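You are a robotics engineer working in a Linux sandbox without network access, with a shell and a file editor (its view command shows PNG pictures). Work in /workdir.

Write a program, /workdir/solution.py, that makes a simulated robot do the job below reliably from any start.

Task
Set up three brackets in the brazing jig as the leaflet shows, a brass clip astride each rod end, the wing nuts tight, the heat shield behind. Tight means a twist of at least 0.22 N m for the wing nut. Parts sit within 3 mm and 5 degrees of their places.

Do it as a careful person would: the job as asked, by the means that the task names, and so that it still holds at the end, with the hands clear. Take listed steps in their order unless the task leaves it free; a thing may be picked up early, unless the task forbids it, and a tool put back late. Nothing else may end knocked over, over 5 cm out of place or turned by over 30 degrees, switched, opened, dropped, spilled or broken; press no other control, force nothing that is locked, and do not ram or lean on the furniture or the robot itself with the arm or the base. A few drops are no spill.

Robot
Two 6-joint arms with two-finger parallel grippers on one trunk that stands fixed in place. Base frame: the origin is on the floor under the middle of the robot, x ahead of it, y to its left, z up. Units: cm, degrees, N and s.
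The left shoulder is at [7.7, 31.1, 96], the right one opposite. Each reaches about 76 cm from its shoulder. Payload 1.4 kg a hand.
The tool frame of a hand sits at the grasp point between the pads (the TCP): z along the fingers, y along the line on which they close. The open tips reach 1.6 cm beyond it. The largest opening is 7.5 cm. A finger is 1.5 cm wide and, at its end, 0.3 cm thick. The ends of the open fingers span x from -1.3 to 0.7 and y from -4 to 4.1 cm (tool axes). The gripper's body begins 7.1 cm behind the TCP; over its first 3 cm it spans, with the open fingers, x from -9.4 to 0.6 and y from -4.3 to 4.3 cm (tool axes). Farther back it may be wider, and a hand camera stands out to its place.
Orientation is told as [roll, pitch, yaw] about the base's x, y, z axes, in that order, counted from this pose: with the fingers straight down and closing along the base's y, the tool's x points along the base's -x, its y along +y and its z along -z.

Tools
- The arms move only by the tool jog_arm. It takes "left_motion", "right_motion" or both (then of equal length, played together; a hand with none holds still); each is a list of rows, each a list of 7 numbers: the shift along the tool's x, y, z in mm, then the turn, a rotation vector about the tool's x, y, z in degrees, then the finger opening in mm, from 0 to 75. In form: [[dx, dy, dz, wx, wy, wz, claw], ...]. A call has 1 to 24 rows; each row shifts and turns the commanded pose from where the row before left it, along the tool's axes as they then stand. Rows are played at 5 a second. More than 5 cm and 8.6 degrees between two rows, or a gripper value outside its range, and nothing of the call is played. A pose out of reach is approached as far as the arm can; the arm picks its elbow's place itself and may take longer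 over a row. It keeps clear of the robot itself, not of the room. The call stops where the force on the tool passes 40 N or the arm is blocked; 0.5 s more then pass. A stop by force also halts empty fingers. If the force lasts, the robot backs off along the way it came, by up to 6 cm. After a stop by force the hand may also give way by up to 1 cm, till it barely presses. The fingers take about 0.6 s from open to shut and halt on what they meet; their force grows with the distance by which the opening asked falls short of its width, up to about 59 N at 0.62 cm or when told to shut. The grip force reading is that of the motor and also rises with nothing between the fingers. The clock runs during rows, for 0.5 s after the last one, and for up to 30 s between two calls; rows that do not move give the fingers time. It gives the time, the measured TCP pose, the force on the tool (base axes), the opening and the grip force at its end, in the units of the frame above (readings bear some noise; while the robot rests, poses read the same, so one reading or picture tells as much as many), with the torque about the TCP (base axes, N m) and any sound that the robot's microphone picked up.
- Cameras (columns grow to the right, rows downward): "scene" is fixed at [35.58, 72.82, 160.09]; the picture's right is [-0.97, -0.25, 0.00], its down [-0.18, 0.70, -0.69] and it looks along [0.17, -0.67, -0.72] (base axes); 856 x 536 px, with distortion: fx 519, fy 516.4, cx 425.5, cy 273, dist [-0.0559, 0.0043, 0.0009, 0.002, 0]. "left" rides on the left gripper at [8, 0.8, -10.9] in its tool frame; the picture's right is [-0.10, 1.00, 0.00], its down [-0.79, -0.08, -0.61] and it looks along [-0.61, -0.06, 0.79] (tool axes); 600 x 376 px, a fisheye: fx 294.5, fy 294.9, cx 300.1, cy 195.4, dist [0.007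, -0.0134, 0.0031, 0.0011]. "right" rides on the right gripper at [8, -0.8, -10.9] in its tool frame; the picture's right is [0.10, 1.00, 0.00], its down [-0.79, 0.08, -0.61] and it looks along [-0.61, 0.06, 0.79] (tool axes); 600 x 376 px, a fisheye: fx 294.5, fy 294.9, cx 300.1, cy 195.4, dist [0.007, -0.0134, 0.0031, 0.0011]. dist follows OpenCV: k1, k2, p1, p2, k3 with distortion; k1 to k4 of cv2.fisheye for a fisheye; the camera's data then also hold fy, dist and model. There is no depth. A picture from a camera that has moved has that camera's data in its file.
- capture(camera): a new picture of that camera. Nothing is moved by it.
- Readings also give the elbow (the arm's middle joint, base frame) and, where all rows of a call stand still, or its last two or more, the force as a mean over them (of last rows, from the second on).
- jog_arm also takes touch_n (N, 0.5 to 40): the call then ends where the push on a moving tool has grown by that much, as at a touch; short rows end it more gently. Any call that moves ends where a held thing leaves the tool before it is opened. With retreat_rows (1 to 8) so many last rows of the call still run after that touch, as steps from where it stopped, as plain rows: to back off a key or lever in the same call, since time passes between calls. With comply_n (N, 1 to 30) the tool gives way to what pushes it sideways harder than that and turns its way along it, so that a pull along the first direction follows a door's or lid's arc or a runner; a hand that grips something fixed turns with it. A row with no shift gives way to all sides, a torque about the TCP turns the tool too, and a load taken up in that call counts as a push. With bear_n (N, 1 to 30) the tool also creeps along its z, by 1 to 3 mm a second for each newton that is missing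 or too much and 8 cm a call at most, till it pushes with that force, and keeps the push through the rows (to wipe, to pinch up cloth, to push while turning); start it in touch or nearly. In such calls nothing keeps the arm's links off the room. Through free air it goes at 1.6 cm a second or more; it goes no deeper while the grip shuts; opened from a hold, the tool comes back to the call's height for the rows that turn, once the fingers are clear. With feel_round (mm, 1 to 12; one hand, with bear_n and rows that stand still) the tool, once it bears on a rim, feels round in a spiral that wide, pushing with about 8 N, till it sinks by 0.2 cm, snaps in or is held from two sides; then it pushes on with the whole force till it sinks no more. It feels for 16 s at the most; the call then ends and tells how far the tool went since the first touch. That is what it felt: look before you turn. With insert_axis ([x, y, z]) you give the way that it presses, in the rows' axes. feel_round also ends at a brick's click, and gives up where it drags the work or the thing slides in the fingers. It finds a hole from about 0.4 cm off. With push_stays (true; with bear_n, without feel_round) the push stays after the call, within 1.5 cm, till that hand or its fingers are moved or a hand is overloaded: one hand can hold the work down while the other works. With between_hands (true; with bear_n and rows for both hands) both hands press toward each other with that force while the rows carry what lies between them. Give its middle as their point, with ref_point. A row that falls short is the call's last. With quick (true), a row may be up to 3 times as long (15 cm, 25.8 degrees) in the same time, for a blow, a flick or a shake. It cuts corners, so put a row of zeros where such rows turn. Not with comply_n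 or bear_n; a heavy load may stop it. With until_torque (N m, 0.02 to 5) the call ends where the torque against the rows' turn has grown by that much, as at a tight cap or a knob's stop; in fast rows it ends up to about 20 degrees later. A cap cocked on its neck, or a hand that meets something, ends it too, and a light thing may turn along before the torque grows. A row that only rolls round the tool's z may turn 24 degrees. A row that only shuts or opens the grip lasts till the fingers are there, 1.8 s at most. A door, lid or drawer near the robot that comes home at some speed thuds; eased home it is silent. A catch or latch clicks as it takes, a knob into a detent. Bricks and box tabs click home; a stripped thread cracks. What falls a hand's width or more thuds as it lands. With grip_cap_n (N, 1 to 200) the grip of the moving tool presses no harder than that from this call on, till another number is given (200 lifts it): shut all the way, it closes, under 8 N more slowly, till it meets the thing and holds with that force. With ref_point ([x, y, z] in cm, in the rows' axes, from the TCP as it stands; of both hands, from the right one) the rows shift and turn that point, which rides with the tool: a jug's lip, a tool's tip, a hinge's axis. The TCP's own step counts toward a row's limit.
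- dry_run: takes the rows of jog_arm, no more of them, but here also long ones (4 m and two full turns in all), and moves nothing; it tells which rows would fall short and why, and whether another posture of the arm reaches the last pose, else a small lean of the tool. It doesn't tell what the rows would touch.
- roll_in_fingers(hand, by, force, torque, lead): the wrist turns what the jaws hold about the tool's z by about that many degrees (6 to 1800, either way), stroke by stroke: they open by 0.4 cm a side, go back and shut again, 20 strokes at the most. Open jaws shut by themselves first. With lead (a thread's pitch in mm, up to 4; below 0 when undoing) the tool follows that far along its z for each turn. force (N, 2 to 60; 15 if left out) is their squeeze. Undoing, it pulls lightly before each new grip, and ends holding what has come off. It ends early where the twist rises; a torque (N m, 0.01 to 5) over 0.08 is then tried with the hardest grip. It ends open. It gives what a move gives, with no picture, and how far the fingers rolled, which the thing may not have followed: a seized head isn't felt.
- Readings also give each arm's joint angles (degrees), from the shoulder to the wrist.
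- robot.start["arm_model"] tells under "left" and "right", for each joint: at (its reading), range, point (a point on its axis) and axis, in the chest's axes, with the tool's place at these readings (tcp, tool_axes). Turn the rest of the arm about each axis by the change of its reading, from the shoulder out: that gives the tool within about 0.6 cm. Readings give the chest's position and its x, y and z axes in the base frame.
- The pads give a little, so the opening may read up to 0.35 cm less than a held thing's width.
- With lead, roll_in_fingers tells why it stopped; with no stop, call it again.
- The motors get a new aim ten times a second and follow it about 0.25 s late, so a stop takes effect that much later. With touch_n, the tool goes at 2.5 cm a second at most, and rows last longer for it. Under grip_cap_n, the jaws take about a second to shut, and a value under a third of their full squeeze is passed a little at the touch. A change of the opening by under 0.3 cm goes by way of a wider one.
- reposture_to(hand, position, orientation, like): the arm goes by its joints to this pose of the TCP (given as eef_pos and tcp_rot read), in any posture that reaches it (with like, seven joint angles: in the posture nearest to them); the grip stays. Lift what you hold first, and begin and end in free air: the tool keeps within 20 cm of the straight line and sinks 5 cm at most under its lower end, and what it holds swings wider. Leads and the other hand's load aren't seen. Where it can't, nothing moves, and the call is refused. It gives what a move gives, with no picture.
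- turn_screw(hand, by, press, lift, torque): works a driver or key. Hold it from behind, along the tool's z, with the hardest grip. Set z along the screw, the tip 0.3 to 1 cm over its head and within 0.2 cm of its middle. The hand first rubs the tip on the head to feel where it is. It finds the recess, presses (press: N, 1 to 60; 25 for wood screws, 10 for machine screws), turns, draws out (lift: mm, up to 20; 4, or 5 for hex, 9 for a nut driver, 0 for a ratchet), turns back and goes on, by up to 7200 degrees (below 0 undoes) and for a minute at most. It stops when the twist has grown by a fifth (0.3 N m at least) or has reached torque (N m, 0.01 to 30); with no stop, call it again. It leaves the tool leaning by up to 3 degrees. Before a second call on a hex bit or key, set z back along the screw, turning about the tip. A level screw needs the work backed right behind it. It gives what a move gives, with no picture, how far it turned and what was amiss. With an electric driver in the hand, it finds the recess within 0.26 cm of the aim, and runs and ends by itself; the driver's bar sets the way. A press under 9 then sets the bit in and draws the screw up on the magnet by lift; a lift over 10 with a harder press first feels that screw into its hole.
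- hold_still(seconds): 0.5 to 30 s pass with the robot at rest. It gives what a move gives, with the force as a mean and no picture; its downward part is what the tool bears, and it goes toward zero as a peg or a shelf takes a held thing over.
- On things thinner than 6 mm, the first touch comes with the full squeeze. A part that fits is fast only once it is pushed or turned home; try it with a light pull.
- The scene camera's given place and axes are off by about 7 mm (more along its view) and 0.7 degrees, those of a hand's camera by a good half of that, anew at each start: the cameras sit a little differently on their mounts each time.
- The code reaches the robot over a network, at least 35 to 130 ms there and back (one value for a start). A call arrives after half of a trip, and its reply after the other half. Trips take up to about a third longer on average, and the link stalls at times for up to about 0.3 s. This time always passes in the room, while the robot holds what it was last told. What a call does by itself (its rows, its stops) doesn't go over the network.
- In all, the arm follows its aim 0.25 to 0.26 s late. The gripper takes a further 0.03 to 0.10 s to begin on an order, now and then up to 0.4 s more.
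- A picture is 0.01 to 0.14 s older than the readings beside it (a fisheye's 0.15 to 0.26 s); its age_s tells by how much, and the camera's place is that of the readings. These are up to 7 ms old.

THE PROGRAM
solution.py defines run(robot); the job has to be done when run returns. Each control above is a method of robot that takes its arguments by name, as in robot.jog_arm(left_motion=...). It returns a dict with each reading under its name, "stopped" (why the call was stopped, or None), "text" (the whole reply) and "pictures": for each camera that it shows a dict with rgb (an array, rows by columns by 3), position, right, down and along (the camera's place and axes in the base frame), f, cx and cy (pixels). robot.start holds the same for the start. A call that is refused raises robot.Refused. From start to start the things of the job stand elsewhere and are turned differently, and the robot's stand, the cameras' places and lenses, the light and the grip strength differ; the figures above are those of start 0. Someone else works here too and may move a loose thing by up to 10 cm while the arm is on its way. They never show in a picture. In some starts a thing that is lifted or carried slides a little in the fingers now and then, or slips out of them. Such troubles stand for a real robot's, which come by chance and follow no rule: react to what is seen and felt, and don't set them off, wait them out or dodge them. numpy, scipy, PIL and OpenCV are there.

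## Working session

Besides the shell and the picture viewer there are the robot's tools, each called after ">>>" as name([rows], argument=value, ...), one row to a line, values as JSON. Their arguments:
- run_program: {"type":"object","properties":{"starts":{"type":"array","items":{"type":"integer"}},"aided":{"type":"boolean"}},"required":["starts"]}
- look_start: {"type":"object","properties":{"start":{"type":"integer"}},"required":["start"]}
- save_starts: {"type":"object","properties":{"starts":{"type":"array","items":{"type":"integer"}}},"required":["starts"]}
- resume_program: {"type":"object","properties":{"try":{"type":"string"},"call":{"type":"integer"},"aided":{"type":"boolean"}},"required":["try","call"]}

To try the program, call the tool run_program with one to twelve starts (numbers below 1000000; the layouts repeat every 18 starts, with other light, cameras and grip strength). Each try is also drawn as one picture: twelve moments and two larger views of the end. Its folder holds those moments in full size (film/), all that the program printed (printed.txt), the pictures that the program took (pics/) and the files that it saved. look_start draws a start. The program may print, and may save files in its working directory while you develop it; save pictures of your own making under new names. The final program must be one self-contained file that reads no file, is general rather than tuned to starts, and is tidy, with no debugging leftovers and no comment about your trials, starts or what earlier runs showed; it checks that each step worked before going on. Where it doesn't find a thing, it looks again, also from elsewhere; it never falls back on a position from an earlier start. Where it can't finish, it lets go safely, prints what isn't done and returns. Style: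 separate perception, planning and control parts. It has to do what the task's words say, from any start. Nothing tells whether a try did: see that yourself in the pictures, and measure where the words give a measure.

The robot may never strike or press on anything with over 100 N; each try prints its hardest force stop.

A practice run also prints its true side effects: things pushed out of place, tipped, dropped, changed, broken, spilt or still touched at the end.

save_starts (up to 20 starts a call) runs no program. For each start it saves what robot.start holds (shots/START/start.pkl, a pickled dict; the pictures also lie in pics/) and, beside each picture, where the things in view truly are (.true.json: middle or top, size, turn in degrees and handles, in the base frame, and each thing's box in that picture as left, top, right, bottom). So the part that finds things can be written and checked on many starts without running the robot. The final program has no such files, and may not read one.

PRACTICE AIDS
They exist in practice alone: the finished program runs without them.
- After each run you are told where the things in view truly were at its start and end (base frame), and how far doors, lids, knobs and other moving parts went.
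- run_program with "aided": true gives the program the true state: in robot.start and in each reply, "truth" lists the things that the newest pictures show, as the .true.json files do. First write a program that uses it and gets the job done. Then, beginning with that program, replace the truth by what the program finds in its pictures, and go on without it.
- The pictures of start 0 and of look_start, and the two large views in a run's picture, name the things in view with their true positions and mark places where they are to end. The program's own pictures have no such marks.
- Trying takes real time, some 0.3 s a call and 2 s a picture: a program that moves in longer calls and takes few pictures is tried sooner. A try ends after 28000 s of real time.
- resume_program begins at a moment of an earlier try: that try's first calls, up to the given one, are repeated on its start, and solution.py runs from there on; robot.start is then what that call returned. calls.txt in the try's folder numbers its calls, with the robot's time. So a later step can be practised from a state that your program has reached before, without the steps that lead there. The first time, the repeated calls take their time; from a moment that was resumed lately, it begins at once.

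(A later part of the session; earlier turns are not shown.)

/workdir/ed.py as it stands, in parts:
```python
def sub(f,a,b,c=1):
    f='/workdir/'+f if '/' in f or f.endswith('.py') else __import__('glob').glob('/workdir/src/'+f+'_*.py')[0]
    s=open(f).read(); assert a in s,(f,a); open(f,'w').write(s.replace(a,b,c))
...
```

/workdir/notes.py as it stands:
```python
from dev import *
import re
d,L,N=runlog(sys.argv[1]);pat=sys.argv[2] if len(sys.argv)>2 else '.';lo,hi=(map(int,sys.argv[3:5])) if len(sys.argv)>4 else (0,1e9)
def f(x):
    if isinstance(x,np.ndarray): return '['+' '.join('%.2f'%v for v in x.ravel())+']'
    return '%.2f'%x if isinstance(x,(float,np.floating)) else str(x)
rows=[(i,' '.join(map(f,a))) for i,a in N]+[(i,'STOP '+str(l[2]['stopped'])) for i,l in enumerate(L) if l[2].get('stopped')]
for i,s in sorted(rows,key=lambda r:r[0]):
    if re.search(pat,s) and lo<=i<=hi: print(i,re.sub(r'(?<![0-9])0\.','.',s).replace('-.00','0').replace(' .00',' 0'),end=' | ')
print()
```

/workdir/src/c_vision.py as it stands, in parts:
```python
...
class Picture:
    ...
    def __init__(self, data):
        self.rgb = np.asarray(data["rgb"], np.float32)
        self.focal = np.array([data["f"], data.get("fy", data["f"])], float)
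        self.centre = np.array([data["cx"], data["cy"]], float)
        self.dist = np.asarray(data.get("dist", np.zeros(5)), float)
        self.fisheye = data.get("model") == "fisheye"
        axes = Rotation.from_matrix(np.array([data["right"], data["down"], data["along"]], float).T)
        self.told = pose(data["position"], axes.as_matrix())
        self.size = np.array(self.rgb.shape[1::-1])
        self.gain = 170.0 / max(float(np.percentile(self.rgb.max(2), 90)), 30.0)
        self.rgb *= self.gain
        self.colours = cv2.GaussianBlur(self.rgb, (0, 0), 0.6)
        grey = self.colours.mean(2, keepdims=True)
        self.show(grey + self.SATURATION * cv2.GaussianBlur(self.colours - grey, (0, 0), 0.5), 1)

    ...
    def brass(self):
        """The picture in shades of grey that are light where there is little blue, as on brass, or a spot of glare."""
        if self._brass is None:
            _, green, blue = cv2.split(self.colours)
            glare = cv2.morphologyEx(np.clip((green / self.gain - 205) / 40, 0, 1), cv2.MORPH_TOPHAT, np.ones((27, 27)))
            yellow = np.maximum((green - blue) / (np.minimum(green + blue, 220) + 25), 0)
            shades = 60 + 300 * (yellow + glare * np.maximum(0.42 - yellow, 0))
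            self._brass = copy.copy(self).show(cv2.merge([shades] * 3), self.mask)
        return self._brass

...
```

```bash
cd /workdir; cat src/h_job.py
```

```text
# =============================================================================
# Control: finding, taking and placing parts
# =============================================================================

class Scout:
    """Takes the hand cameras to where they see what is needed."""

    BOARDS = {"left": "sheet board", "right": "rod board"}
    STOCK = {"left": ("sheet", "clip", "shield"), "right": ("rod", "strap", "nut")}

    def __init__(self, world, arms):
        self.world, self.arms = world, arms

    def use(self, side):
        """One arm, with the other one parked."""
        for other, arm in self.arms.items():
            if other != side:
                arm.park()
        return self.arms[side]

    def look(self, arm):
        """A view from where an arm is, with the arm's errors corrected by it."""
        view = arm.view()
        self.world.follow_fingers(view)
        self.world.follow_fixtures(view)
        return view

    def look_at(self, side, spot, near, turn=0.0, level=84.0):
        arm = self.use(side)
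        tool = viewpoint(arm.hand, self.world.terrain(), np.array(spot, float), near, turn, level)
        if tool is None:
            return None
        arm.travel(tool, 7.5)
        return self.look(arm)

    def find_fixture(self, side, kind, spot, height, ys, yaws):
        for turn, ahead, near in ((0, 0, 34), (20, 8, 38), (-20, -6, 30), (0, 4, 42)):
            view = self.look_at(side, spot + ahead * X, near, turn, 93.0)
            if view and self.world.find_fixture(view, kind, height, (36, 72), ys, yaws):
                return
        raise Trouble(f"the {kind} was not found")

    def survey(self):
        """Find the jig, the boards and what lies on them; this also calibrates both arms."""
        world = self.world
        for arm in self.arms.values():
            arm.park()
        self.find_fixture("left", "jig", np.array([50.0, 0.0, JIG_TOP]), JIG_TOP, (-18, 18), [0])
        for side, sign in (("right", -1), ("left", 1)):
            self.look_at(side, world.jig.centre, 26, 0, 91.0)
            beside = world.jig.pose[:3, 3] + (-5, 34 * sign, BOARD - JIG_TOP)
            self.find_fixture(side, self.BOARDS[side], beside, BOARD, (beside[1] - 12, beside[1] + 12), [-4, 0, 4])
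            board = world.all(self.BOARDS[side])[0]
            for ahead in (8, -1, -10):
                view = self.look_at(side, carry(board.pose, ahead * X), 20)
                if view:
                    world.follow_parts(view)
                    for kind in filter(self.missing, self.STOCK[side]):
                        world.discover(view, kind, carry(board.pose, ahead * X), (9, 12), [UPRIGHT])

    def missing(self, kind):
        return KINDS[kind][0] > sum(thing.seat is not None or thing.merit > 0.58 for thing in self.world.all(kind))

    def spots(self, kind):
        """Where to look for a part that has not been seen, the likelier places first, each with a turn of the hand."""
        side = "left" if kind in self.STOCK["left"] else "right"
        sign, jig = 1 if side == "left" else -1, self.world.jig.pose[:3, 3]
        on_board = [carry(self.world.all(self.BOARDS[side])[0].pose, ahead * X) for ahead in (-7, 7)]
        round_it = [jig + (x, sign * y, 0) for x, y in ((-10, 46), (-16, 8), (17, 22), (4, 48), (0, 0), (-16, -10), (-6, -34))]
        spots = round_it[:4] + on_board + round_it[4:] if kind == "strap" else on_board + round_it
        return [(spot, turn) for turn in (0, 30) for spot in spots]

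    def side_for(self, spot):
        return "left" if spot[1] > self.world.jig.centre[1] else "right"

    def look_closely(self, thing):
        """Check how a loose part lies."""
        view, thing.revised = self.look_at(self.side_for(thing.centre), thing.centre, 15), False
        if view:
            self.world.reconsider(view, thing)

    def search(self, kind, spots):
        """Look at spots in turn till a part of a kind shows."""
        world = self.world
        for spot, turn in spots:
            spot = np.r_[spot[:2], world.terrain().at(spot)]
            view = self.look_at(self.side_for(spot), spot, 22, turn, 86.0)
            if view:
                world.follow_parts(view)
                for attitudes in [UPRIGHT], KINDS[kind][2][1:]:
                    found = world.discover(view, kind, spot, (24, 24) if kind == "strap" else (12, 12), attitudes)
                    for thing in found:
                        if thing.merit < 0.72:
                            self.look_closely(thing)
                    if found and any(thing in world.things for thing in found):
                        return True
                    if found:
                        break
        return False

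    def search_near(self, thing):
        """Look for a part round the place where it was lost."""
        aside = ((0, 0, 0), (-6, 0, 30), (0, 8, -30), (0, -8, 30), (6, 0, -30))
        return self.search(thing.kind, [(thing.centre + (x, y, 0), turn) for x, y, turn in aside])

    def sits(self, arm, thing, seat):
        """Whether a part is seen on a seat, from where an arm is or else from a better place."""
        if self.world.sits(self.look(arm), thing, seat):
            return True
        view = self.look_at(arm.side, thing.centre, 14, 20)
        return view is not None and self.world.sits(view, thing, seat)


class Handler:
    """Takes a part and puts it down."""

    HOVER = 2.5
    SQUEEZE = 0.4
    SLIDE = spread_of((0.4, 0.02, 0.4), (1.5, 8.0, 1.5))
    # How far above its place a part first meets the jig.
    ENTRY = {"sheet": 1.0, "rod": 1.1, "clip": 0.6, "strap": 2.15, "nut": 0.48}
    # From how far above its place it finds its own way.
    ENOUGH = {"sheet": 0.55, "shield": 0.6}
    # Where to aim, try by try: toward the wrist, since a part that is pressed skids away from it, and sideways.
    AIMS = ((0.06, 0), (0.03, 0), (0.2, 0), (-0.12, 0), (0.05, 0.17), (0.05, -0.17))

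    def __init__(self, world, scout):
        self.world, self.scout = world, scout

    def approach(self, thing, leg):
        """Bring the open fingers round a part."""
        world, arm = self.world, self.scout.use(leg.side)
        planned, grasp = thing.pose, inverse(thing.pose) @ leg.tool
        arm.travel(shifted(leg.tool, self.HOVER * Z), leg.opening)
        for height, shift in ((1.1, 0.8), (0.0, 1.0)):
            if not world.reconsider(self.scout.look(arm), thing):
                raise Trouble(f"a {thing.kind} is not where it was seen")
            if distance(thing.pose @ grasp, planned @ grasp) > shift or angle_between(thing.pose, planned) > 10 * shift:
                raise Trouble(f"a {thing.kind} lies otherwise than it seemed")
            if height:
                arm.reach(shifted(thing.pose @ grasp, height * Z))
        if arm.sink(lambda: carry(thing.pose @ grasp, PAD[0]) - carry(arm.tool, PAD[0]), 0.15, 0.15, 0.4) > 0.3:
            arm.relax()
        return arm

    def pick(self, thing, leg):
        world, arm, kind, width = self.world, self.approach(thing, leg), thing.kind, leg.grasp.width
        arm.set_claw({"clip": 0.6, "shield": 0.5}.get(kind, width - self.SQUEEZE))
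        opening = arm.hand.opening
        note("grip", kind, width, opening, arm.reply[arm.side + "_grip_force"], pose_step(inverse(thing.pose @ leg.grasp.tool) @ arm.tool))
        if opening < arm.claw + 0.12:
            arm.set_claw(leg.opening)
            arm.rise(self.HOVER)
            raise Trouble(f"the fingers missed a {kind}")
        crosswise = kind == "clip" and tilt_of(thing.pose) < 15 and (opening > 1.035) != (width > 1.1)
        world.take_hold(arm.hand, thing, leg.grasp.tool if opening < width + 0.07 or crosswise else None)
        if crosswise:
            thing.turn_axes(flat_pose(0, 0, 0, 90))
        arm.rise(self.HOVER + (kind == "shield"))
        self.check_hold(arm, thing)
        return arm

    def check_hold(self, arm, thing):
        """Look where a held part is now; it may have slid in the fingers."""
        view = self.scout.look(arm)
        thing.loosen(spread_of((0.03, 0.01, 0.03), (0.1, 0.7, 0.1)), arm.tool)
        if thing.kind == "shield":
            fit = self.world.follow(view, thing, 0.6)
        else:
            fit = self.world.follow_widely(view, thing, self.SLIDE, arm.tool)
        note("held", thing.kind, fit and fit.merit, pose_step(thing.local))

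    def insert(self, arm, thing, local, entry, aims):
        """Bring a held part down to a pose of the jig's frame and leave it pressed there."""
        jig = self.world.jig

        def tool_for(height):
            return shifted(jig.pose @ local, height * Z + aside) @ inverse(thing.local)

        def miss():
            way = (jig.pose @ local - thing.pose)[:3, 3]
            return way + aside * np.clip(-way[2] / min(entry, 0.6), 0, 1)

        aside = np.zeros(3)
        arm.travel(tool_for(entry + 2.2))
        self.check_hold(arm, thing)
        for inward, sideways in aims:
            wristward = unit((arm.hand.base.pose - arm.tool)[:3, 3] * (1, 1, 0))
            aside = inward * wristward + sideways * np.cross(Z, wristward)
            for _ in range(3):
                if arm.hand.readings_for(tool_for(0))[1] < -1:
                    raise Trouble(f"the {thing.kind} has shifted too far in the fingers")
                arm.reach(tool_for(entry + 0.7))
                self.check_hold(arm, thing)
                note("miss", -miss(), pose_step(inverse(jig.pose @ local) @ thing.pose)[3:])
                if np.linalg.norm(miss()[:2]) < 0.5 and angle_between(thing.pose, jig.pose @ local) < 2.5:
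                    break
            arm.sink(miss, entry, 0.1)
            self.check_hold(arm, thing)
            note("down", pose_step(inverse(jig.pose @ local) @ thing.pose))
            if -miss()[2] < self.ENOUGH.get(thing.kind, 0.25) and angle_between(thing.pose, jig.pose @ local) < 7:
                return
            arm.reach(tool_for(entry + 1.5))
            thing.loosen(0.1 * self.SLIDE, arm.tool)
            self.check_hold(arm, thing)
        raise Trouble(f"a {thing.kind} would not go in")

    def release(self, arm, thing):
        if np.abs(arm.aim - arm.readings).max() > 1.0:
            arm.relax()
        self.world.let_go(thing, self.world.jig)
        arm.set_claw(opening_for(arm.hand.opening + 0.1))
        arm.rise(self.HOVER)

    def bring(self, arm, thing, goal):
        """Bring a held part down on a level spot, or onto a seat where it is not to stay."""
        local = inverse(self.world.jig.pose) @ goal
        if any(distance(local, seat) < 0.3 for seat in seats(thing.kind)):
            self.insert(arm, thing, local, self.ENTRY.get(thing.kind, 2.8), self.AIMS)
        else:
            self.insert(arm, thing, local, 2.0 if thing.kind == "shield" else 0.1, self.AIMS[:1])

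    def put_back(self, arm, thing, origin):
        """Let go of a held part at the place that it came from, or as near to that as it will go."""
        try:
            self.bring(arm, thing, origin)
        except Trouble:
            if not arm.held:
                raise
            arm.reach(shifted(arm.tool, (origin - thing.pose)[:3, 3] + 1.5 * Z))
            arm.sink(lambda: (origin - thing.pose)[:3, 3], 1.0, 1.0, 0.4)
        self.release(arm, thing)
        self.world.reconsider(self.scout.look(arm), thing)

    def onward(self, arm, thing, leg, goal):
        """Where to bring a part that has been taken: as was planned, unless it lies otherwise in the fingers."""
        as_planned = alike(thing.kind, thing.local, inverse(leg.grasp.tool), 0.35, 8)
        as_planned &= angle_between(thing.local, inverse(leg.grasp.tool)) < 90
        if not as_planned or arm.hand.readings_for(leg.goal @ inverse(thing.local))[1] < 1:
            leg = Carrier(self.world, thing).best(goal)
        if leg is None:
            raise Trouble(f"a {thing.kind} is held awkwardly")
        return leg.goal

    def start_thread(self, arm, nut):
        """Twist a held nut onto its stud, as far as the arm can follow."""
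        foot, tools = nut.pose[:3, 3], []
        upright = pose(foot, rot(Z, yaw_of(nut.pose))) @ inverse(nut.local)
        for angle in range(7, 120, 7):
            tools.append(turned(upright, rot(Z, -angle), foot))
        free = np.isfinite(tool_costs(arm.hand, self.world.terrain(), np.array(tools), *np.full((2, len(tools)), arm.hand.opening + 1.2)))
        note("twist", 7 * np.r_[free, False].argmin())
        arm.swing(tools[:max(np.r_[free, False].argmin(), 8)], press=0.6, until_torque=0.4)

    def move(self, thing, leg, index):
        """Take a part and put it on a seat, or down on the way there."""
        world, kind, origin, place = self.world, thing.kind, thing.pose, landing(thing.kind, index)
        jig_then, arm = world.jig.pose, self.pick(thing, leg)
        try:
            goal = self.onward(arm, thing, leg._replace(goal=world.jig.pose @ inverse(jig_then) @ leg.goal), world.jig.pose @ place)
            final = distance(goal, world.jig.pose @ place) < 0.1
            if final:
                self.insert(arm, thing, inverse(world.jig.pose) @ goal, self.ENTRY[kind], self.AIMS)
            else:
                self.bring(arm, thing, goal)
        except Trouble:
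            if arm.held:
                self.put_back(arm, thing, origin)
            raise
        if final and kind == "nut":
            self.start_thread(arm, thing)
        self.release(arm, thing)
        if not final:
            world.reconsider(self.scout.look(arm), thing)
        elif self.scout.sits(arm, thing, place):
            thing.seat = index
        else:
            raise Trouble(f"a {kind} does not sit right")
```

```bash
cd /workdir; cat src/i_job.py; cat xa.py devlog.py build.sh
```

```text
# =============================================================================
# Control: the wing nuts, the heat shield and the whole job
# =============================================================================

class Tightener:
    """Runs a wing nut down stroke by stroke, with the hand swinging round the stud."""

    TORQUE = 0.45
    LIFT = 2.0

    def __init__(self, world, scout):
        self.world, self.scout = world, scout

    def gauge(self, arm, nut, seat, expected):
        """How high a nut is seen over its seat; None if it is not seen on its stud."""
        jig = self.world.jig
        poses = [jig.pose @ seat @ flat_pose(0, 0, expected, yaw) for yaw in range(0, 180, 15)]
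        seen = self.world.choose(self.scout.look(arm), nut, poses, spread_of(0.1, 4.0))
        *aside, height = (inverse(jig.pose @ seat) @ nut.pose)[:3, 3]
        note("nut", pose_step(inverse(jig.pose @ seat) @ nut.pose), tilt_of(nut.pose))
        return height if seen and np.linalg.norm(aside) < 0.25 else None

    def tighten(self, nut):
        world, seat, height = self.world, seats("nut")[nut.seat], THREAD
        sweep = best_sweep(world, nut, carry(world.jig.pose @ seat, np.zeros(3)))
        if sweep is None:
            raise Trouble("a nut is out of reach")
        arm = self.scout.use(sweep.side)

        def grip(azimuth, lift=0.0):
            return nut_grip(carry(world.jig.pose @ seat, (max(height, 0) + lift) * Z), azimuth, sweep.tilt)

        def way_to(azimuth, step, lift=0.0):
            now = yaw_of(arm.tool @ pose(turn=DOWN))
            return [grip(angle, lift) for angle in np.linspace(now, azimuth, 2 + int(abs(now - azimuth) / step))]

        def twist(step, claw=None, **options):
            arm.swing(way_to(sweep.last, step)[1:], claw, until_torque=self.TORQUE, **options)
            note("stroke", arm.hand.opening, yaw_of(arm.tool @ pose(turn=DOWN)), arm.reply[arm.side + "_moment"][2])
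            return arm.stopped_by("torque grew")

        arm.travel(grip(sweep.first, self.LIFT), NUT_OPENING)
        firm, doubts = False, 0
        for stroke in range(45):
            if firm or stroke % 4 == 0:
                seen = self.gauge(arm, nut, seat, max(height, 0))
                if firm and seen is not None and seen < 0.15:
                    return
                height, doubts = height if seen is None else seen, doubts + (firm or seen is None)
                if doubts > 3:
                    break
            arm.reach(grip(sweep.first))
            firm = twist(12, 0.0, quick=True) and twist(5)
            height -= 0.05
            arm.relax() if firm else None
            arm.set_claw(NUT_OPENING)
            back = way_to(sweep.first, 18, self.LIFT)
            arm.swing([between(arm.tool, back[0], 0.5), back[0], *back, back[-1]], quick=True)
        raise Trouble("a nut would not run down tight")


class Shielder:
    """Brings the heat shield within reach, by drawing its board near, and stands it in the forks."""

    def __init__(self, world, scout, handler):
        self.world, self.scout, self.handler = world, scout, handler

    def shift_board(self, goal):
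        """Take the sheet board by a free pedestal and slide it till its middle is at a goal."""
        world, board = self.world, self.world.all("sheet board")[0]
        for _ in range(3):
            shift = (goal - board.pose[:3, 3]) * (1, 1, 0)
            grip = board_grip(world, board, shift) if np.linalg.norm(shift) > 1.2 else None
            if grip is None:
                break
            arm = self.scout.use("left")
            arm.travel(shifted(board.pose @ grip, Handler.HOVER * Z), HANDLE_OPENING)
            self.scout.look(arm)
            arm.reach(shifted(board.pose @ grip, 0.1 * Z))
            arm.set_claw(1.9)
            note("handle", arm.hand.opening)
            if 2.1 < arm.hand.opening < 2.8:
                start = arm.tool
                arm.drag(shift)
                world.slide(board, arm.tool @ inverse(start), start)
            arm.set_claw(HANDLE_OPENING)
            arm.rise(Handler.HOVER)
            self.scout.look_at("left", board.centre, 28)
            note("board", board.pose[:3, 3], yaw_of(board.pose))
        return np.linalg.norm((goal - board.pose[:3, 3])[:2]) < 2.0

    def right(self, arm, shield, plan):
        """Push a shield that leans in the forks upright with the near finger, so that it drops in."""
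        jig = self.world.jig
        first, start = arm.tool, near_tip(arm.tool, 1.3)
        self.world.let_go(shield, jig)
        for share, opening in ((0.3, 2.3), (0.65, 2.8), (1.0, RIGHTING_OPENING)):
            last = jig.pose @ righting_tool(plan.grip, plan.last_lean, opening)
            tool = between(first, last, share)
            tip = start + share * (near_tip(last, opening) - start)
            arm.reach(shifted(tool, tip - near_tip(tool, opening)), 1.5 * Arm.GENTLE, opening)
            note("right", carry(inverse(jig.pose), near_tip(arm.tool, opening)))
        for _ in range(3):
            short = near_tip(last, opening) - near_tip(arm.tool, opening)
            if short[0] > 0.1:
                arm.creep(short)
        arm.reach(shifted(arm.tool, 3.5 * unit(Z - arm.tool[:3, 2])))
        shield.restart(jig.pose @ seats("shield")[0], spread_of(*PLAY["shield"]))

    def lower(self, arm, shield, lean):
        """Put one end into its fork and push it against the wall there, so that the other end clears its own."""
        jig, end = self.world.jig, 1 if arm.side == "left" else -1
        level, tipped, corner = in_forks(lean), one_end_in_forks(lean, end), end * SHIELD_END * Y
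        entry = 2.74 - carry(level, shield.shape.corners)[:, 2].min()
        self.handler.insert(arm, shield, shifted(tipped, -0.45 * end * Y), entry, Handler.AIMS)
        arm.bear_on(jig.pose @ tipped, [(corner, 4 * end * Y - 2 * Z)])
        note("wall", pose_step(inverse(jig.pose @ tipped) @ shield.pose))
        arm.bear_on(jig.pose @ level, [(corner, 3 * end * Y - 1.5 * Z), (-corner, -Z)])
        note("level", pose_step(inverse(jig.pose @ level) @ shield.pose))
        arm.bear_on(jig.pose @ level, [(corner, -0.5 * Z), (-corner, -0.5 * Z)])
        self.handler.check_hold(arm, shield)
        note("level", pose_step(inverse(jig.pose @ level) @ shield.pose))

    def set_up(self, shield):
        world, handler = self.world, self.handler
        for turn in (-15, 15):
            view = self.scout.look_at("left", shield.centre, 24, turn)
            fit = view and world.follow_widely(view, shield, spread_of((0.2, 1.0, 0.1), 2.0))
            note("shield seen", fit and fit.merit, pose_step(shield.local))
        plan, origin = plan_shield(world, shield), shield.pose
        if plan is None:
            raise Trouble("the shield is out of reach")
        note("shield", plan.side, plan.grip[:3, 3], plan[2:])
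        tool = leaned(shield.pose, plan.first_lean, SHIELD_TOP - 1) @ plan.grip
        arm = handler.pick(shield, Leg(plan.side, Grasp(plan.grip, 1.2, 0.0), tool, 3.0, None, 0.0))
        save(JOBS[-1])
        try:
            self.lower(arm, shield, plan.lean)
        except Trouble:
            if arm.held:
                handler.put_back(arm, shield, origin)
            raise
        if plan.lean > 5:
            self.right(arm, shield, plan)
        else:
            handler.release(arm, shield)
        save(JOBS[-1])
        if not self.scout.sits(arm, shield, seats("shield")[0]):
            raise Trouble("the shield does not sit right")
        shield.seat = 0


class Job:
    """The steps of the leaflet."""

    def __init__(self, robot):
        self.world = World(robot.start)
        self.arms = {side: Arm(robot, self.world, side) for side in SHOULDERS}
        self.scout = Scout(self.world, self.arms)
        self.handler = Handler(self.world, self.scout)
        self.tightener = Tightener(self.world, self.scout)
        self.shielder = Shielder(self.world, self.scout, self.handler)
        self.board_home = None
        self.undone = {}

    def next_move(self, kind, index):
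        """A loose part and the first leg of its way to a seat."""
        world, spots, checked = self.world, iter(self.scout.spots(kind)), []
        while True:
            move = next_leg(world, kind, world.jig.pose @ landing(kind, index))
            if move is not None:
                return move
            doubted = [thing for thing in world.loose(kind) if thing not in checked]
            if doubted:
                checked.append(doubted[0])
                self.scout.look_closely(doubted[0])
            elif not self.scout.search(kind, spots):
                raise Trouble(f"a {kind} lies out of reach" if world.loose(kind) else f"no further {kind} was found")

    def fill(self, kind, index):
        """Bring a part to one seat."""
        save(self)
        for _ in range(10):
            thing, leg = self.next_move(kind, index)
            note("leg", kind, index, leg.side, leg.cost, thing.centre, 180 - tilt_of(leg.tool), leg.grasp.width)
            try:
                self.handler.move(thing, leg, index)
            except Trouble as trouble:
                note("trouble", str(trouble))
                thing.failures += 1
            if thing.seat is not None:
                return thing
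            if thing not in self.world.things:
                self.scout.search_near(thing)
        raise Trouble(f"a {kind} would not sit")

    def draw_board(self, ahead):
        """Draw the sheet board near, if what lies some way ahead of its middle is far to reach."""
        board = self.world.all("sheet board")[0]
        if self.board_home is None:
            self.board_home = board.pose[:3, 3].copy()
        self.shielder.shift_board(board.pose[:3, 3] + board_shift(self.world, board, ahead))

    def step(self, kind):
        """One step of the leaflet, at each station where the steps before it were done."""
        for index, seat in enumerate(seats(kind)):
            station = station_of(seat)
            if station in self.undone or any(thing.seat == index for thing in self.world.all(kind)):
                continue
            try:
                thing = self.fill(kind, index)
                if kind == "nut":
                    save(self)
                    self.tightener.tighten(thing)
                if kind == "sheet" and self.world.loose(kind):
                    self.draw_board(PEDESTALS[-1] - 1.5)
            except Trouble as trouble:
                self.undone[station] = f"from its {kind} on: {trouble}"

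    def inspect(self, *kinds):
        """Look over the stations again; gives the parts that are no longer seen on their seats."""
        world, amiss = self.world, []
        for station, y in STATION_NAMES.items():
            doubted = [thing for thing in world.all(*kinds)
                       if thing.seat is not None and station_of(seats(thing.kind)[thing.seat]) == station]
            for turn in (0, 25):
                view = doubted and self.scout.look_at("left" if y > -1 else "right", carry(world.jig.pose, (-3, y, 1)), 16, turn)
                if view:
                    doubted = [thing for thing in doubted if not world.sits(view, thing, seats(thing.kind)[thing.seat])]
            amiss += doubted
        note("amiss", [thing.kind for thing in amiss])
        return amiss

    def mend_clips(self):
        for _ in range(2):
            amiss = self.inspect("clip")
            if not amiss:
                return
            for clip in amiss:
                clip.seat = None
            self.step("clip")

    def do(self):
        self.scout.survey()
        for kind in ("sheet", "rod", "clip"):
            self.step(kind)
        self.mend_clips()
        for kind in ("strap", "nut"):
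            self.step(kind)
        self.mend_clips()
        save(self)
        try:
            self.draw_board(IN_HOLDERS[0, 3])
            self.shielder.set_up(self.world.all("shield")[0])
        except Trouble as trouble:
            self.undone["the heat shield"] = str(trouble)
        save(self)
        for thing in self.inspect("sheet", "rod", "clip", "strap"):
            self.undone.setdefault(station_of(seats(thing.kind)[thing.seat]), f"its {thing.kind} seems out of place")

    def tidy(self):
        """Put the board back and take the hands away."""
        if self.board_home is not None and not self.shielder.shift_board(self.board_home):
            self.undone["the sheet board"] = "it is not back in its place"
        for arm in self.arms.values():
            arm.park()


def run(robot):
    job = Job(robot)
    for part in (job.do, job.tidy):
        try:
            part()
        except Trouble as trouble:
            job.undone["the job" if part == job.do else "tidying up"] = str(trouble)
    for what, why in job.undone.items():
        print(f"Not done: {what}, {why}.")
    if not job.undone:
        print("The three brackets are set up, the nuts are tight and the shield stands behind them.")
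def main(robot): run_job(robot)


import pickle, time, traceback
np.set_printoptions(precision=2, suppress=True, linewidth=200)
class Logged:
    def __init__(s, robot):
        s._r, s.start, s.Refused = robot, robot.start, robot.Refused
        s.log = [('start', {}, s.thin(robot.start))]
    def thin(s, r):
        r = dict(r)
        if r.get('pictures'): r['pictures'] = {k: {a: b for a, b in v.items() if a != 'rgb'} for k, v in r['pictures'].items()}
        return r
    def __getattr__(s, n):
        def f(**k):
            if len(s.log) > globals().get('MAXCALLS', 1e9): raise SystemError('enough')
            snap(s)
            r = getattr(s._r, n)(**k); s.log.append((n, k, s.thin(r))); return r
        return f
NOTES, STATES, BASE, JOBS, SNAPS = [], {}, [0], [], {}
_init = Job.__init__
def _remember(self, robot): _init(self, robot); JOBS.append(self)
Job.__init__ = _remember
def snap(s):
    if JOBS and s.log[-1][0] == 'capture':
        W = JOBS[-1].world; h = W.hands[s.log[-1][1]['camera']]
        SNAPS[len(s.log) - 1] = (h.side, h.camera.pose, h.tool.pose, h.opening, [(t.kind, t.pose) for t in W.things])
def note(*a):
    NOTES.append((len(ROBOT.log) - 1, a))
def _ids(robot):
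    ids = {id(v): ('shape', k) for k, v in SHAPES.items()}; ids[id(robot)] = ('robot', 0)
    ids.update({id(v): ('class', k) for k, v in globals().items() if isinstance(v, type) and k[0].isupper() and k != 'Rotation'})
    return ids
def dumps(J):
    import io, copyreg
    f = io.BytesIO(); ids = _ids(J.arms['left'].robot)
    class P(pickle.Pickler):
        def persistent_id(s, o): return ids.get(id(o))
    for a in J.arms.values(): a.reply = a.reply and {k: v for k, v in a.reply.items() if k != 'pictures'}
    P(f).dump(J); return f.getvalue()
def save(J):
    if 'ROBOT' in globals(): STATES[BASE[0] + len(ROBOT.log) - 1] = dumps(J); note('saved', BASE[0] + len(ROBOT.log) - 1)
def restore(robot, run, call):
    import io, glob
    class U(pickle.Unpickler):
        def persistent_load(s, p): return SHAPES[p[1]] if p[0] == 'shape' else robot if p[0] == 'robot' else globals()[p[1]]
    BASE[0] = call
    JOBS.append(U(io.BytesIO(pickle.load(open(glob.glob('/workdir/runs/' + run + '/states.pkl')[0], 'rb'))[call])).load())
    return JOBS[-1]
def truth(name, near):
    T = [t for l in ROBOT.log[-1:] for t in l[2].get('truth', []) if name in t['name']]
    T = min(T, key=lambda t: np.linalg.norm(np.array(t['centre']) - near), default=None)
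    return T and np.array([*T['centre'], T['yaw'], T['tilt']], float)
def run(robot):
    global ROBOT
    ROBOT = Logged(robot); t = time.time(); c = time.process_time()
    try: main(ROBOT)
    except SystemError: pass
    except Exception: traceback.print_exc(limit=-4)
    snap(ROBOT); pickle.dump(SNAPS, open('snaps.pkl', 'wb'))
    pickle.dump((ROBOT.log, NOTES), open('log.pkl', 'wb')); pickle.dump(STATES, open('states.pkl', 'wb'))
    print('real %.0f cpu %.0f calls %d' % (time.time() - t, time.process_time() - c, len(ROBOT.log)))
#!/bin/bash
# build.sh x1.py : dev build;  build.sh : final build
cd /workdir
if [ -n "$1" ]; then cat src/[a-z]_*.py > solution.py; echo >> solution.py; echo "def run_job(robot): return _job(robot)
_job = globals().get('run')" >> solution.py; cat "$@" devlog.py caselog.py >> solution.py; else cat src/[a-z]_*.py > solution.py; fi
python3 -m py_compile solution.py && wc -l solution.py
```

```bash
cd /workdir; cp -r src bak/src_1545; cat ed.py; python3 - <<'E'
from ed import *
sub('c','''        self.gain = 170.0 / max(float(np.percentile(self.rgb.max(2), 90)), 30.0)
        self.rgb *= self.gain
''','''        self.rgb *= 170.0 / max(float(np.percentile(self.rgb.max(2), 90)), 30.0)
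''')
sub('c','''as on brass, or a spot of glare."""''','''as on brass."""''')
sub('c','''            glare = cv2.morphologyEx(np.clip((green / self.gain - 205) / 40, 0, 1), cv2.MORPH_TOPHAT, np.ones((27, 27)))
''','')
sub('c','''            shades = 60 + 300 * (yellow + glare * np.maximum(0.42 - yellow, 0))
''','''            shades = 60 + 300 * yellow
''')
E
./build.sh xa.py; cat caselog.py; df -h /workdir | tail -1; du -sh runs; ls runs
```

```text
def sub(f,a,b,c=1):
    f='/workdir/'+f if '/' in f or f.endswith('.py') else __import__('glob').glob('/workdir/src/'+f+'_*.py')[0]
    s=open(f).read(); assert a in s,(f,a); open(f,'w').write(s.replace(a,b,c))
def cut(f,a,b,new):
    "replace from the start of a up to (not including) b; b=None: to the end"
    f='/workdir/'+f if '/' in f or f.endswith('.py') else __import__('glob').glob('/workdir/src/'+f+'_*.py')[0]
    s=open(f).read(); i=s.index(a); j=len(s) if b is None else s.index(b,i+1); open(f,'w').write(s[:i]+new+s[j:])
2563 solution.py

CASES, _depth = [], [0]
def _record(name):
    inner = getattr(World, name)
    def outer(self, view, *args):
        if not _depth[0]:
            import io, zlib
            f = io.BytesIO(); ids = {id(v): ('shape', k) for k, v in SHAPES.items()}
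            ids.update({id(v): ('class', k) for k, v in globals().items() if isinstance(v, type) and k[0].isupper() and k != 'Rotation'})
            class P(pickle.Pickler):
                def persistent_id(s, o): return ids.get(id(o))
            P(f).dump((self, args))
            CASES.append((len(ROBOT.log) - 1, name, getattr(args[0], 'kind', args[0]) if args else '', zlib.compress(f.getvalue(), 1)))
        _depth[0] += 1
        try: return inner(self, view, *args)
        finally: _depth[0] -= 1
    setattr(World, name, outer)
for _n in ('follow_widely', 'follow_held', 'reconsider', 'sits', 'choose', 'discover', 'follow_parts'):
    if hasattr(World, _n): _record(_n)
_run = run
def run(robot):
    _run(robot); pickle.dump(CASES, open('cases.pkl', 'wb'))
/dev/vda        252G  3.4G   78G   5% /
1.4G	runs
002_start0
003_start8
004_start8
005_start3
005_start8
006_start0
006_start3
006_start5
006_start8
007_start0
007_start8
008_start3
008_start6
009_start16
009_start2
009_start3
009_start9
010_start0
010_start8
011_start8
012_start8
013_start8
014_start8
015_start0
015_start17
015_start8
016_start8
017_start8
018_start8
019_start8
020_start8
021_start8
022_start8
023_start8
024_start8
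025_start10
026_start16
027_start10
028_start10
028_start8
029_start101
029_start120
030_start12
030_start3
```

>>> run_program(starts=[3,13], aided=true)

```text
start 3: the program ran to its end; ended at 1856 s after 1109 calls; force stops 0; side effects: none; picture: runs/031_start3/film.png
truly, at the start (base frame, cm): sheet offcut middle [38.5, 33.9, 75.9], turned -88.0 degrees; bent rod middle [57.5, -30.4, 76.2], turned -89.0 degrees; clamp strap middle [51.0, -56.6, 74.7], turned 161.0 degrees; brass clip middle [39.0, 24.6, 75.3], turned -90.0 degrees; brass clip middle [39.1, 19.8, 75.3], turned -97.0 degrees; sheet offcut middle [46.5, 34.0, 75.9], turned -93.0 degrees; bent rod middle [57.5, -38.6, 76.2], turned -92.0 degrees; clamp strap middle [67.9, -18.8, 74.7], turned -6.0 degrees; brass clip middle [46.5, 24.7, 75.3], turned -83.0 degrees; brass clip middle [46.6, 19.9, 75.3], turned -90.0 degrees; sheet offcut middle [54.5, 34.1, 75.9], turned -89.0 degrees; bent rod middle [57.5, -46.8, 76.2], turned -89.0 degrees; clamp strap middle [43.8, -50.2, 75.3], turned 90.0 degrees; brass clip middle [54.0, 24.7, 75.3], turned -76.0 degrees; brass clip middle [54.1, 20.0, 75.3], turned -83.0 degrees; heat shield middle [63.0, 29.0, 78.7], turned -90.0 degrees
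truly, at the end (base frame, cm): sheet offcut middle [44.4, -17.2, 82.1], turned -90.0 degrees; bent rod middle [50.5, -5.6, 82.5], turned -91.0 degrees; clamp strap middle [50.6, -5.5, 83.1], turned -89.0 degrees; brass clip middle [45.7, -19.5, 82.6], turned -90.0 degrees; brass clip middle [45.6, -8.0, 82.6], turned -90.0 degrees; sheet offcut middle [44.4, -5.7, 82.1], turned -89.0 degrees; bent rod middle [50.5, -17.1, 82.5], turned -90.0 degrees; clamp strap middle [50.6, -17.1, 83.1], turned 90.0 degrees; brass clip middle [45.5, -14.7, 82.6], turned -89.0 degrees; brass clip middle [45.6, -3.1, 82.6], turned -90.0 degrees; sheet offcut middle [44.4, 5.8, 82.1], turned -90.0 degrees; bent rod middle [50.5, 5.9, 82.5], turned -90.0 degrees; clamp strap middle [50.6, 5.8, 83.1], turned 91.0 degrees; brass clip middle [45.5, 8.3, 82.6], turned -90.0 degrees; brass clip middle [45.5, 3.5, 82.6], turned -90.0 degrees; heat shield middle [59.6, -5.6, 86.0], turned -90.0 degrees
Not done: the heat shield, the shield does not sit right.
real 2966 cpu 241 calls 1110

start 13: the program ran to its end; ended at 1692 s after 911 calls; force stops 0; side effects: none; picture: runs/031_start13/film.png
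truly, at the start (base frame, cm): sheet offcut middle [45.1, 45.5, 75.9], turned -91.0 degrees; bent rod middle [62.5, -20.4, 76.2], turned -89.0 degrees; clamp strap middle [71.3, -11.7, 74.7], turned 57.0 degrees; brass clip middle [45.2, 36.2, 75.3], turned -93.0 degrees; brass clip middle [45.0, 31.4, 75.3], turned -100.0 degrees; sheet offcut middle [53.1, 45.2, 75.9], turned -96.0 degrees; bent rod middle [62.5, -28.6, 76.2], turned -92.0 degrees; clamp strap middle [50.9, -43.7, 75.2], turned -80.0 degrees; brass clip middle [52.7, 35.9, 75.3], turned -86.0 degrees; sheet offcut middle [61.1, 44.8, 75.9], turned -92.0 degrees; bent rod middle [62.5, -36.8, 76.2], turned -88.0 degrees; clamp strap middle [36.8, -40.9, 74.7], turned 100.0 degrees; brass clip middle [60.2, 35.5, 75.3], turned -79.0 degrees; brass clip middle [59.9, 30.7, 75.3], turned -86.0 degrees; heat shield middle [69.3, 39.3, 78.7], turned -93.0 degrees; wing nut middle [42.6, -21.1, 75.9], turned -90.0 degrees
truly, at the end (base frame, cm): sheet offcut middle [49.4, -7.2, 82.1], turned -90.0 degrees; bent rod middle [55.5, 15.9, 82.5], turned -91.0 degrees; clamp strap middle [72.6, -10.4, 74.7], turned 57.0 degrees; brass clip middle [50.7, -4.6, 82.6], turned -90.0 degrees; brass clip middle [50.6, -9.5, 82.6], turned -90.0 degrees; sheet offcut middle [49.4, 4.3, 82.1], turned -90.0 degrees; bent rod middle [55.5, -7.0, 82.5], turned -90.0 degrees; clamp strap middle [55.7, 15.9, 83.1], turned -91.0 degrees; brass clip middle [50.7, 6.8, 82.6], turned -90.0 degrees; brass clip middle [50.6, 2.1, 82.6], turned -90.0 degrees; sheet offcut middle [49.4, 15.8, 82.1], turned -90.0 degrees; bent rod middle [55.5, 4.4, 82.5], turned -90.0 degrees; clamp strap middle [36.8, -40.9, 74.7], turned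 100.0 degrees; brass clip middle [50.6, 18.4, 82.6], turned -90.0 degrees; brass clip middle [50.6, 13.6, 82.6], turned -90.0 degrees; heat shield middle [69.4, 39.9, 78.7], turned -91.0 degrees
Not done: the middle bracket, from its strap on: a strap lies out of reach.
Not done: the right bracket, from its strap on: a strap lies out of reach.
Not done: the heat shield, a shield slipped out of the fingers.
real 2669 cpu 346 calls 912
```

```bash
cd /workdir; python3 notes.py 031_start3 'leg|trouble|amiss|shield|wall|level|right|board|resync|STOP|saved|twist' | cut -c1-170
```

```text
16 fix rod board .65 .69 | 19 fix rod board .75 .78 | 22 fix rod board .85 .88 | 33 fix sheet board .79 .80 | 36 fix sheet board .88 .92 | 39 fix sheet board .94 .97 | 39
```

View /workdir/runs/031_start3/film.png

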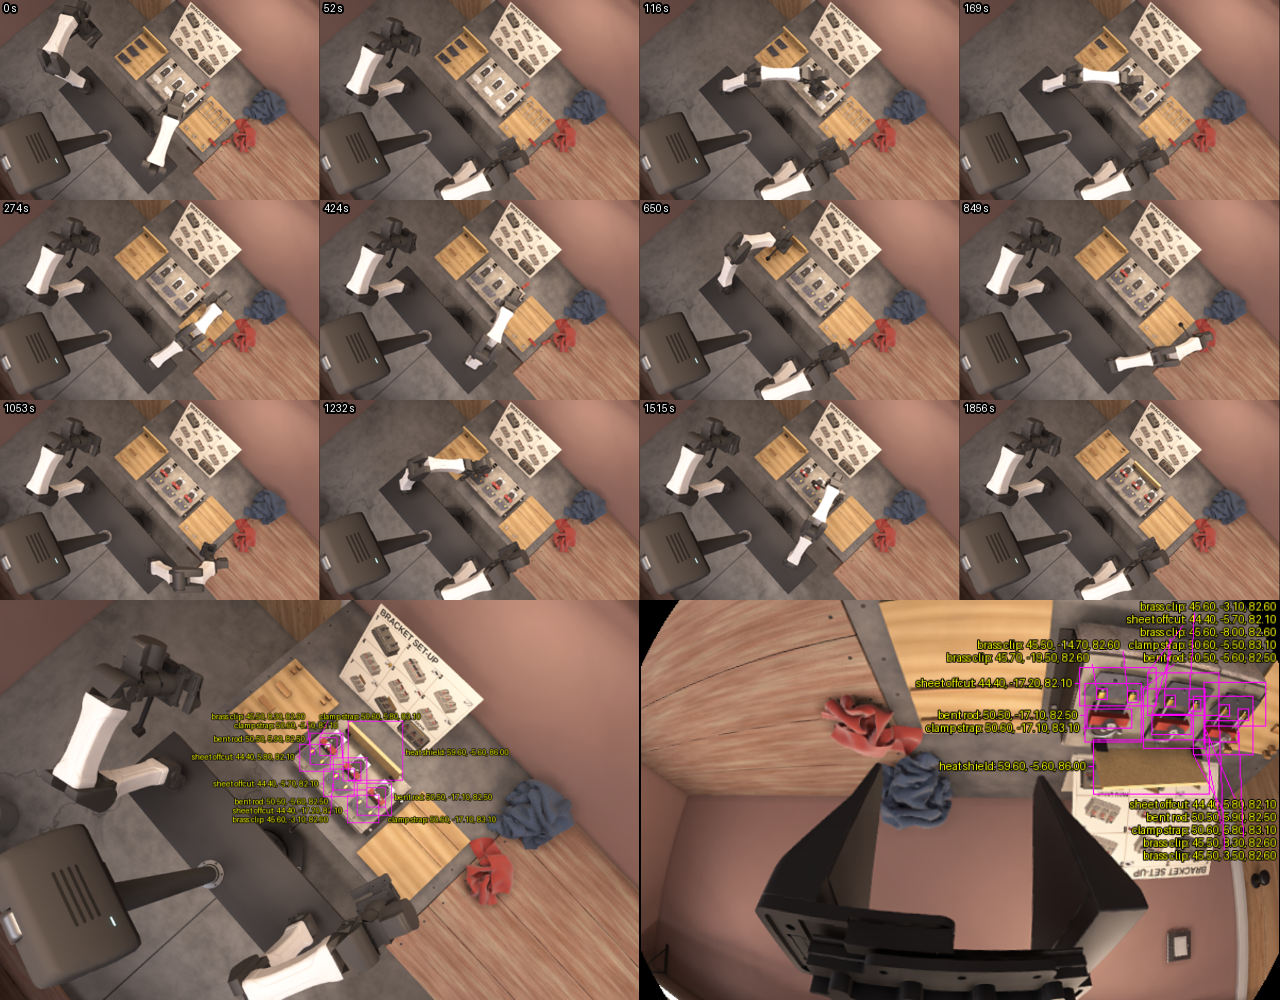

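```bash
cd /workdir; cat notes.py; python3 notes.py 031_start3 '^(leg|trouble|amiss|shield|wall|level|right|board|resync|STOP|saved|twist)' | tr '|' '\n' | cut -c1-150 | paste -sd'|' | cut -c1-6000
```

```text
from dev import *
import re
d,L,N=runlog(sys.argv[1]);pat=sys.argv[2] if len(sys.argv)>2 else '.';lo,hi=(map(int,sys.argv[3:5])) if len(sys.argv)>4 else (0,1e9)
def f(x):
    if isinstance(x,np.ndarray): return '['+' '.join('%.2f'%v for v in x.ravel())+']'
    return '%.2f'%x if isinstance(x,(float,np.floating)) else str(x)
rows=[(i,' '.join(map(f,a))) for i,a in N]+[(i,'STOP '+str(l[2]['stopped'])) for i,l in enumerate(L) if l[2].get('stopped')]
for i,s in sorted(rows,key=lambda r:r[0]):
    if re.search(pat,s) and lo<=i<=hi: print(i,re.sub(r'(?<![0-9])0\.','.',s).replace('-.00','0').replace(' .00',' 0'),end=' | ')
print()
39 saved 39 | 39 leg sheet 0 left 8.34 [38.24 34.04 75.90] 44.98 4.82 | 68 saved 68 | 68 leg sheet 1 left 6.45 [46.27 34.07 75.89] 25.12 4.82 | 96 saved 96 | 96 leg sheet 2 left 6.42 [54.36 34.15 75.88] 20.08 4.82 | 125 saved 125 | 125 leg rod 0 right 6.82 [57.17 -46.92 76.21] 31.75 5.44 | 160 saved 160 | 160 leg rod 1 right 6.73 [57.18 -30.40 76.19] 16.26 5.44 | 189 saved 189 | 189 leg rod 2 right 6.73 [57.58 -38.49 76.22] 13.42 5.44 | 219 saved 219 | 219 leg clip 0 left 14.96 [38.98 24.68 75.32] 19.97 1.00 | 252 leg clip 0 right 8.48 [49.02 .16 81.58] 20.44 1.00 | 281 saved 281 | 281 leg clip 1 left 8.83 [46.46 19.94 75.31] 49.98 1.00 | 286 trouble a clip is not where it was seen | 292 leg clip 1 left 8.83 [46.41 24.81 75.37] 50.01 1.00 | 322 trouble a clip does not sit right | 322 leg clip 1 right 10.47 [46.06 -14.49 82.61] 14.96 1.00 | 352 saved 352 | 352 leg clip 2 left 8.57 [38.94 19.98 75.32] 29.96 1.00 | 389 trouble a clip does not sit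 right | 389 leg clip 2 right 10.47 [45.98 -7.77 82.61] 14.95 1.00 | 417 saved 417 | 417 leg clip 3 left 8.48 [51.80 27.68 75.32] 20.00 1.00 | 447 saved 447 | 447 leg clip 4 left 8.47 [54.07 20.15 75.32] 14.92 1.00 | 477 saved 477 | 477 leg clip 5 left 8.47 [53.96 24.91 75.33] 14.87 1.00 | 515 amiss [] | 515 saved 515 | 515 leg strap 0 right 6.37 [43.63 -50.11 75.20] 36.51 6.38 | 546 saved 546 | 550 leg strap 1 right 6.33 [50.80 -56.58 74.69] 24.98 6.38 | 582 saved 582 | 622 leg strap 2 right 19.31 [67.69 -18.68 74.68] 44.85 2.00 | 632 trouble the fingers missed a strap | 632 leg strap 2 right 19.53 [67.75 -18.62 74.64] 45.41 2.00 | 635 trouble a strap lies otherwise than it seemed | 635 leg strap 2 right 13.33 [67.15 -19.97 74.57] 47.30 2.00 | 664 saved 664 | 664 leg nut 0 right 6.69 [36.60 -48.03 75.94] 35.48 1.70 | 690 twist 91 | 696 saved 696 | 757 STOP stopped in row 7 (left hand): the torque grew by the amount asked; the commanded pose is now the measured one | 758 STOP stopped in row 4 (left hand): the torque grew by the amount asked; the commanded pose is now the measured one | 763 saved 763 | 763 leg nut 1 right 6.66 [36.84 -38.61 75.92] 25.20 1.70 | 763 resync [-.44 -1.73 3.97 -3.65 .65 3.32] | 834 twist 105 | 840 saved 840 | 900 STOP stopped in row 4 (right hand): the torque grew by the amount asked; the commanded pose is now the measured one | 901 STOP stopped in row 4 (right hand): the torque grew by the amount asked; the commanded pose is now the measured one | 906 saved 906 | 906 leg nut 2 right 6.66 [36.90 -31.10 75.95] 24.75 1.70 | 932 twist 98 | 938 saved 938 | 998 STOP stopped in row 5 (right hand): the torque grew by the amount asked; the commanded pose is now the measured one | 999 STOP stopped in row 9 (right hand): the torque grew by the amount asked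; the commanded pose is now the measured one | 1017 amiss [] | 1017 saved 1017 | 1034 board [42.57 29.20 74.90] .43 | 1037 shield seen .88 [13.12 -.01 .01 0 .27 .01] | 1040 shield seen .90 [13.15 0 .01 0 .25 -.02] | 1040 shield left [.00 4.30 7.48] (4, 20, 26) | 1052 saved 1052 | 1067 wall [.39 .28 .06 -.68 .17 .98] | 1068 level [.27 .20 -.01 -.71 .47 .59] | 1071 level [.09 -.31 .36 -1.06 .11 .14] | 1072 right [7.00 3.78 6.63] | 1073 right [7.88 3.82 6.49] | 1074 right [8.51 4.03 5.89] | 1075 saved 1075 | 1080 saved 1080 | 1091 amiss [] | 1107 board [49.70 28.85 74.90] -.34 | 
```

```bash
cd /workdir; python3 notes.py 031_start13 '^(leg|trouble|amiss|shield|wall|level|right|board|resync|STOP|saved|twist)' | tr '|' '\n' | cut -c1-150 | paste -sd'|' | cut -c1-6000
```

```text
39 saved 39 | 39 leg sheet 0 left 9.64 [44.51 45.18 75.92] 29.88 4.82 | 84 board [52.93 39.27 74.90] -1.39 | 84 saved 84 | 84 leg sheet 1 left 7.49 [49.60 44.48 75.93] 10.05 4.82 | 112 saved 112 | 112 leg sheet 2 left 6.72 [57.67 44.30 75.91] 5.02 4.82 | 141 saved 141 | 141 leg rod 0 right 14.00 [61.94 -20.88 76.20] 40.22 5.44 | 172 leg rod 0 left 6.74 [55.09 3.94 82.52] 25.50 5.44 | 204 saved 204 | 204 leg rod 1 right 7.26 [62.08 -37.32 76.22] 39.80 5.44 | 234 saved 234 | 234 leg rod 2 right 6.74 [62.17 -29.07 76.18] 23.70 5.44 | 247 trouble a rod slipped out of the fingers | 247 STOP stopped in row 12 (right hand): the held thing left the tool; the commanded pose is now the measured one | 250 leg rod 2 right 6.74 [57.18 -28.88 76.20] 24.01 5.44 | 282 saved 282 | 282 leg clip 0 left 8.71 [41.62 30.51 75.30] 40.07 1.00 | 311 saved 311 | 311 leg clip 1 left 8.57 [41.85 35.33 75.31] 30.02 1.00 | 340 saved 340 | 340 leg clip 2 left 8.48 [49.24 30.33 75.31] 19.99 1.00 | 367 saved 367 | 367 leg clip 3 left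 8.47 [49.24 35.18 75.31] 15.11 1.00 | 394 saved 394 | 394 leg clip 4 left 8.47 [56.67 30.26 75.31] 14.98 1.00 | 421 saved 421 | 421 leg clip 5 left 8.47 [56.72 35.11 75.30] 15.10 1.00 | 460 amiss [] | 460 saved 460 | 463 leg strap 0 right 12.88 [50.15 -44.05 75.14] 27.29 6.38 | 489 leg strap 0 left 6.55 [45.39 -20.96 75.60] 49.88 6.38 | 527 saved 527 | 538 leg strap 1 right 20.14 [70.78 -12.00 74.67] 46.36 2.00 | 550 trouble the fingers missed a strap | 550 leg strap 1 right 14.62 [70.83 -11.97 74.64] 51.28 2.00 | 562 trouble the fingers missed a strap | 562 leg strap 1 right 17.69 [71.31 -11.53 74.64] 46.67 2.00 | 573 trouble the fingers missed a strap | 573 leg strap 1 right 12.77 [71.31 -11.56 74.63] 51.39 2.00 | 585 trouble the fingers missed a strap | 585 leg strap 1 right 16.68 [71.68 -11.43 74.65] 46.58 2.00 | 596 trouble the fingers missed a strap | 659 saved 659 | 724 saved 724 | 724 leg nut 0 left 7.45 [41.99 -28.82 75.92] 50.25 1.70 | 760 twist 70 | 766 saved 766 | 830 STOP stopped in row 4 (left hand): the torque grew by the amount asked; the commanded pose is now the measured one | 831 STOP stopped in row 9 (left hand): the torque grew by the amount asked; the commanded pose is now the measured one | 847 amiss [] | 847 saved 847 | 865 board [42.97 39.35 74.89] .20 | 868 shield seen .77 [13.14 .02 0 0 .62 .04] | 871 shield seen .82 [13.14 .03 0 .01 .52 .25] | 871 shield left [.00 -.35 7.55] (4, 20, 26) | 880 saved 880 | 880 STOP stopped in row 7 (left hand): the held thing left the tool; the commanded pose is now the measured one | 891 amiss [] | 909 board [55.90 39.75 74.89] -1.00 | 
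```

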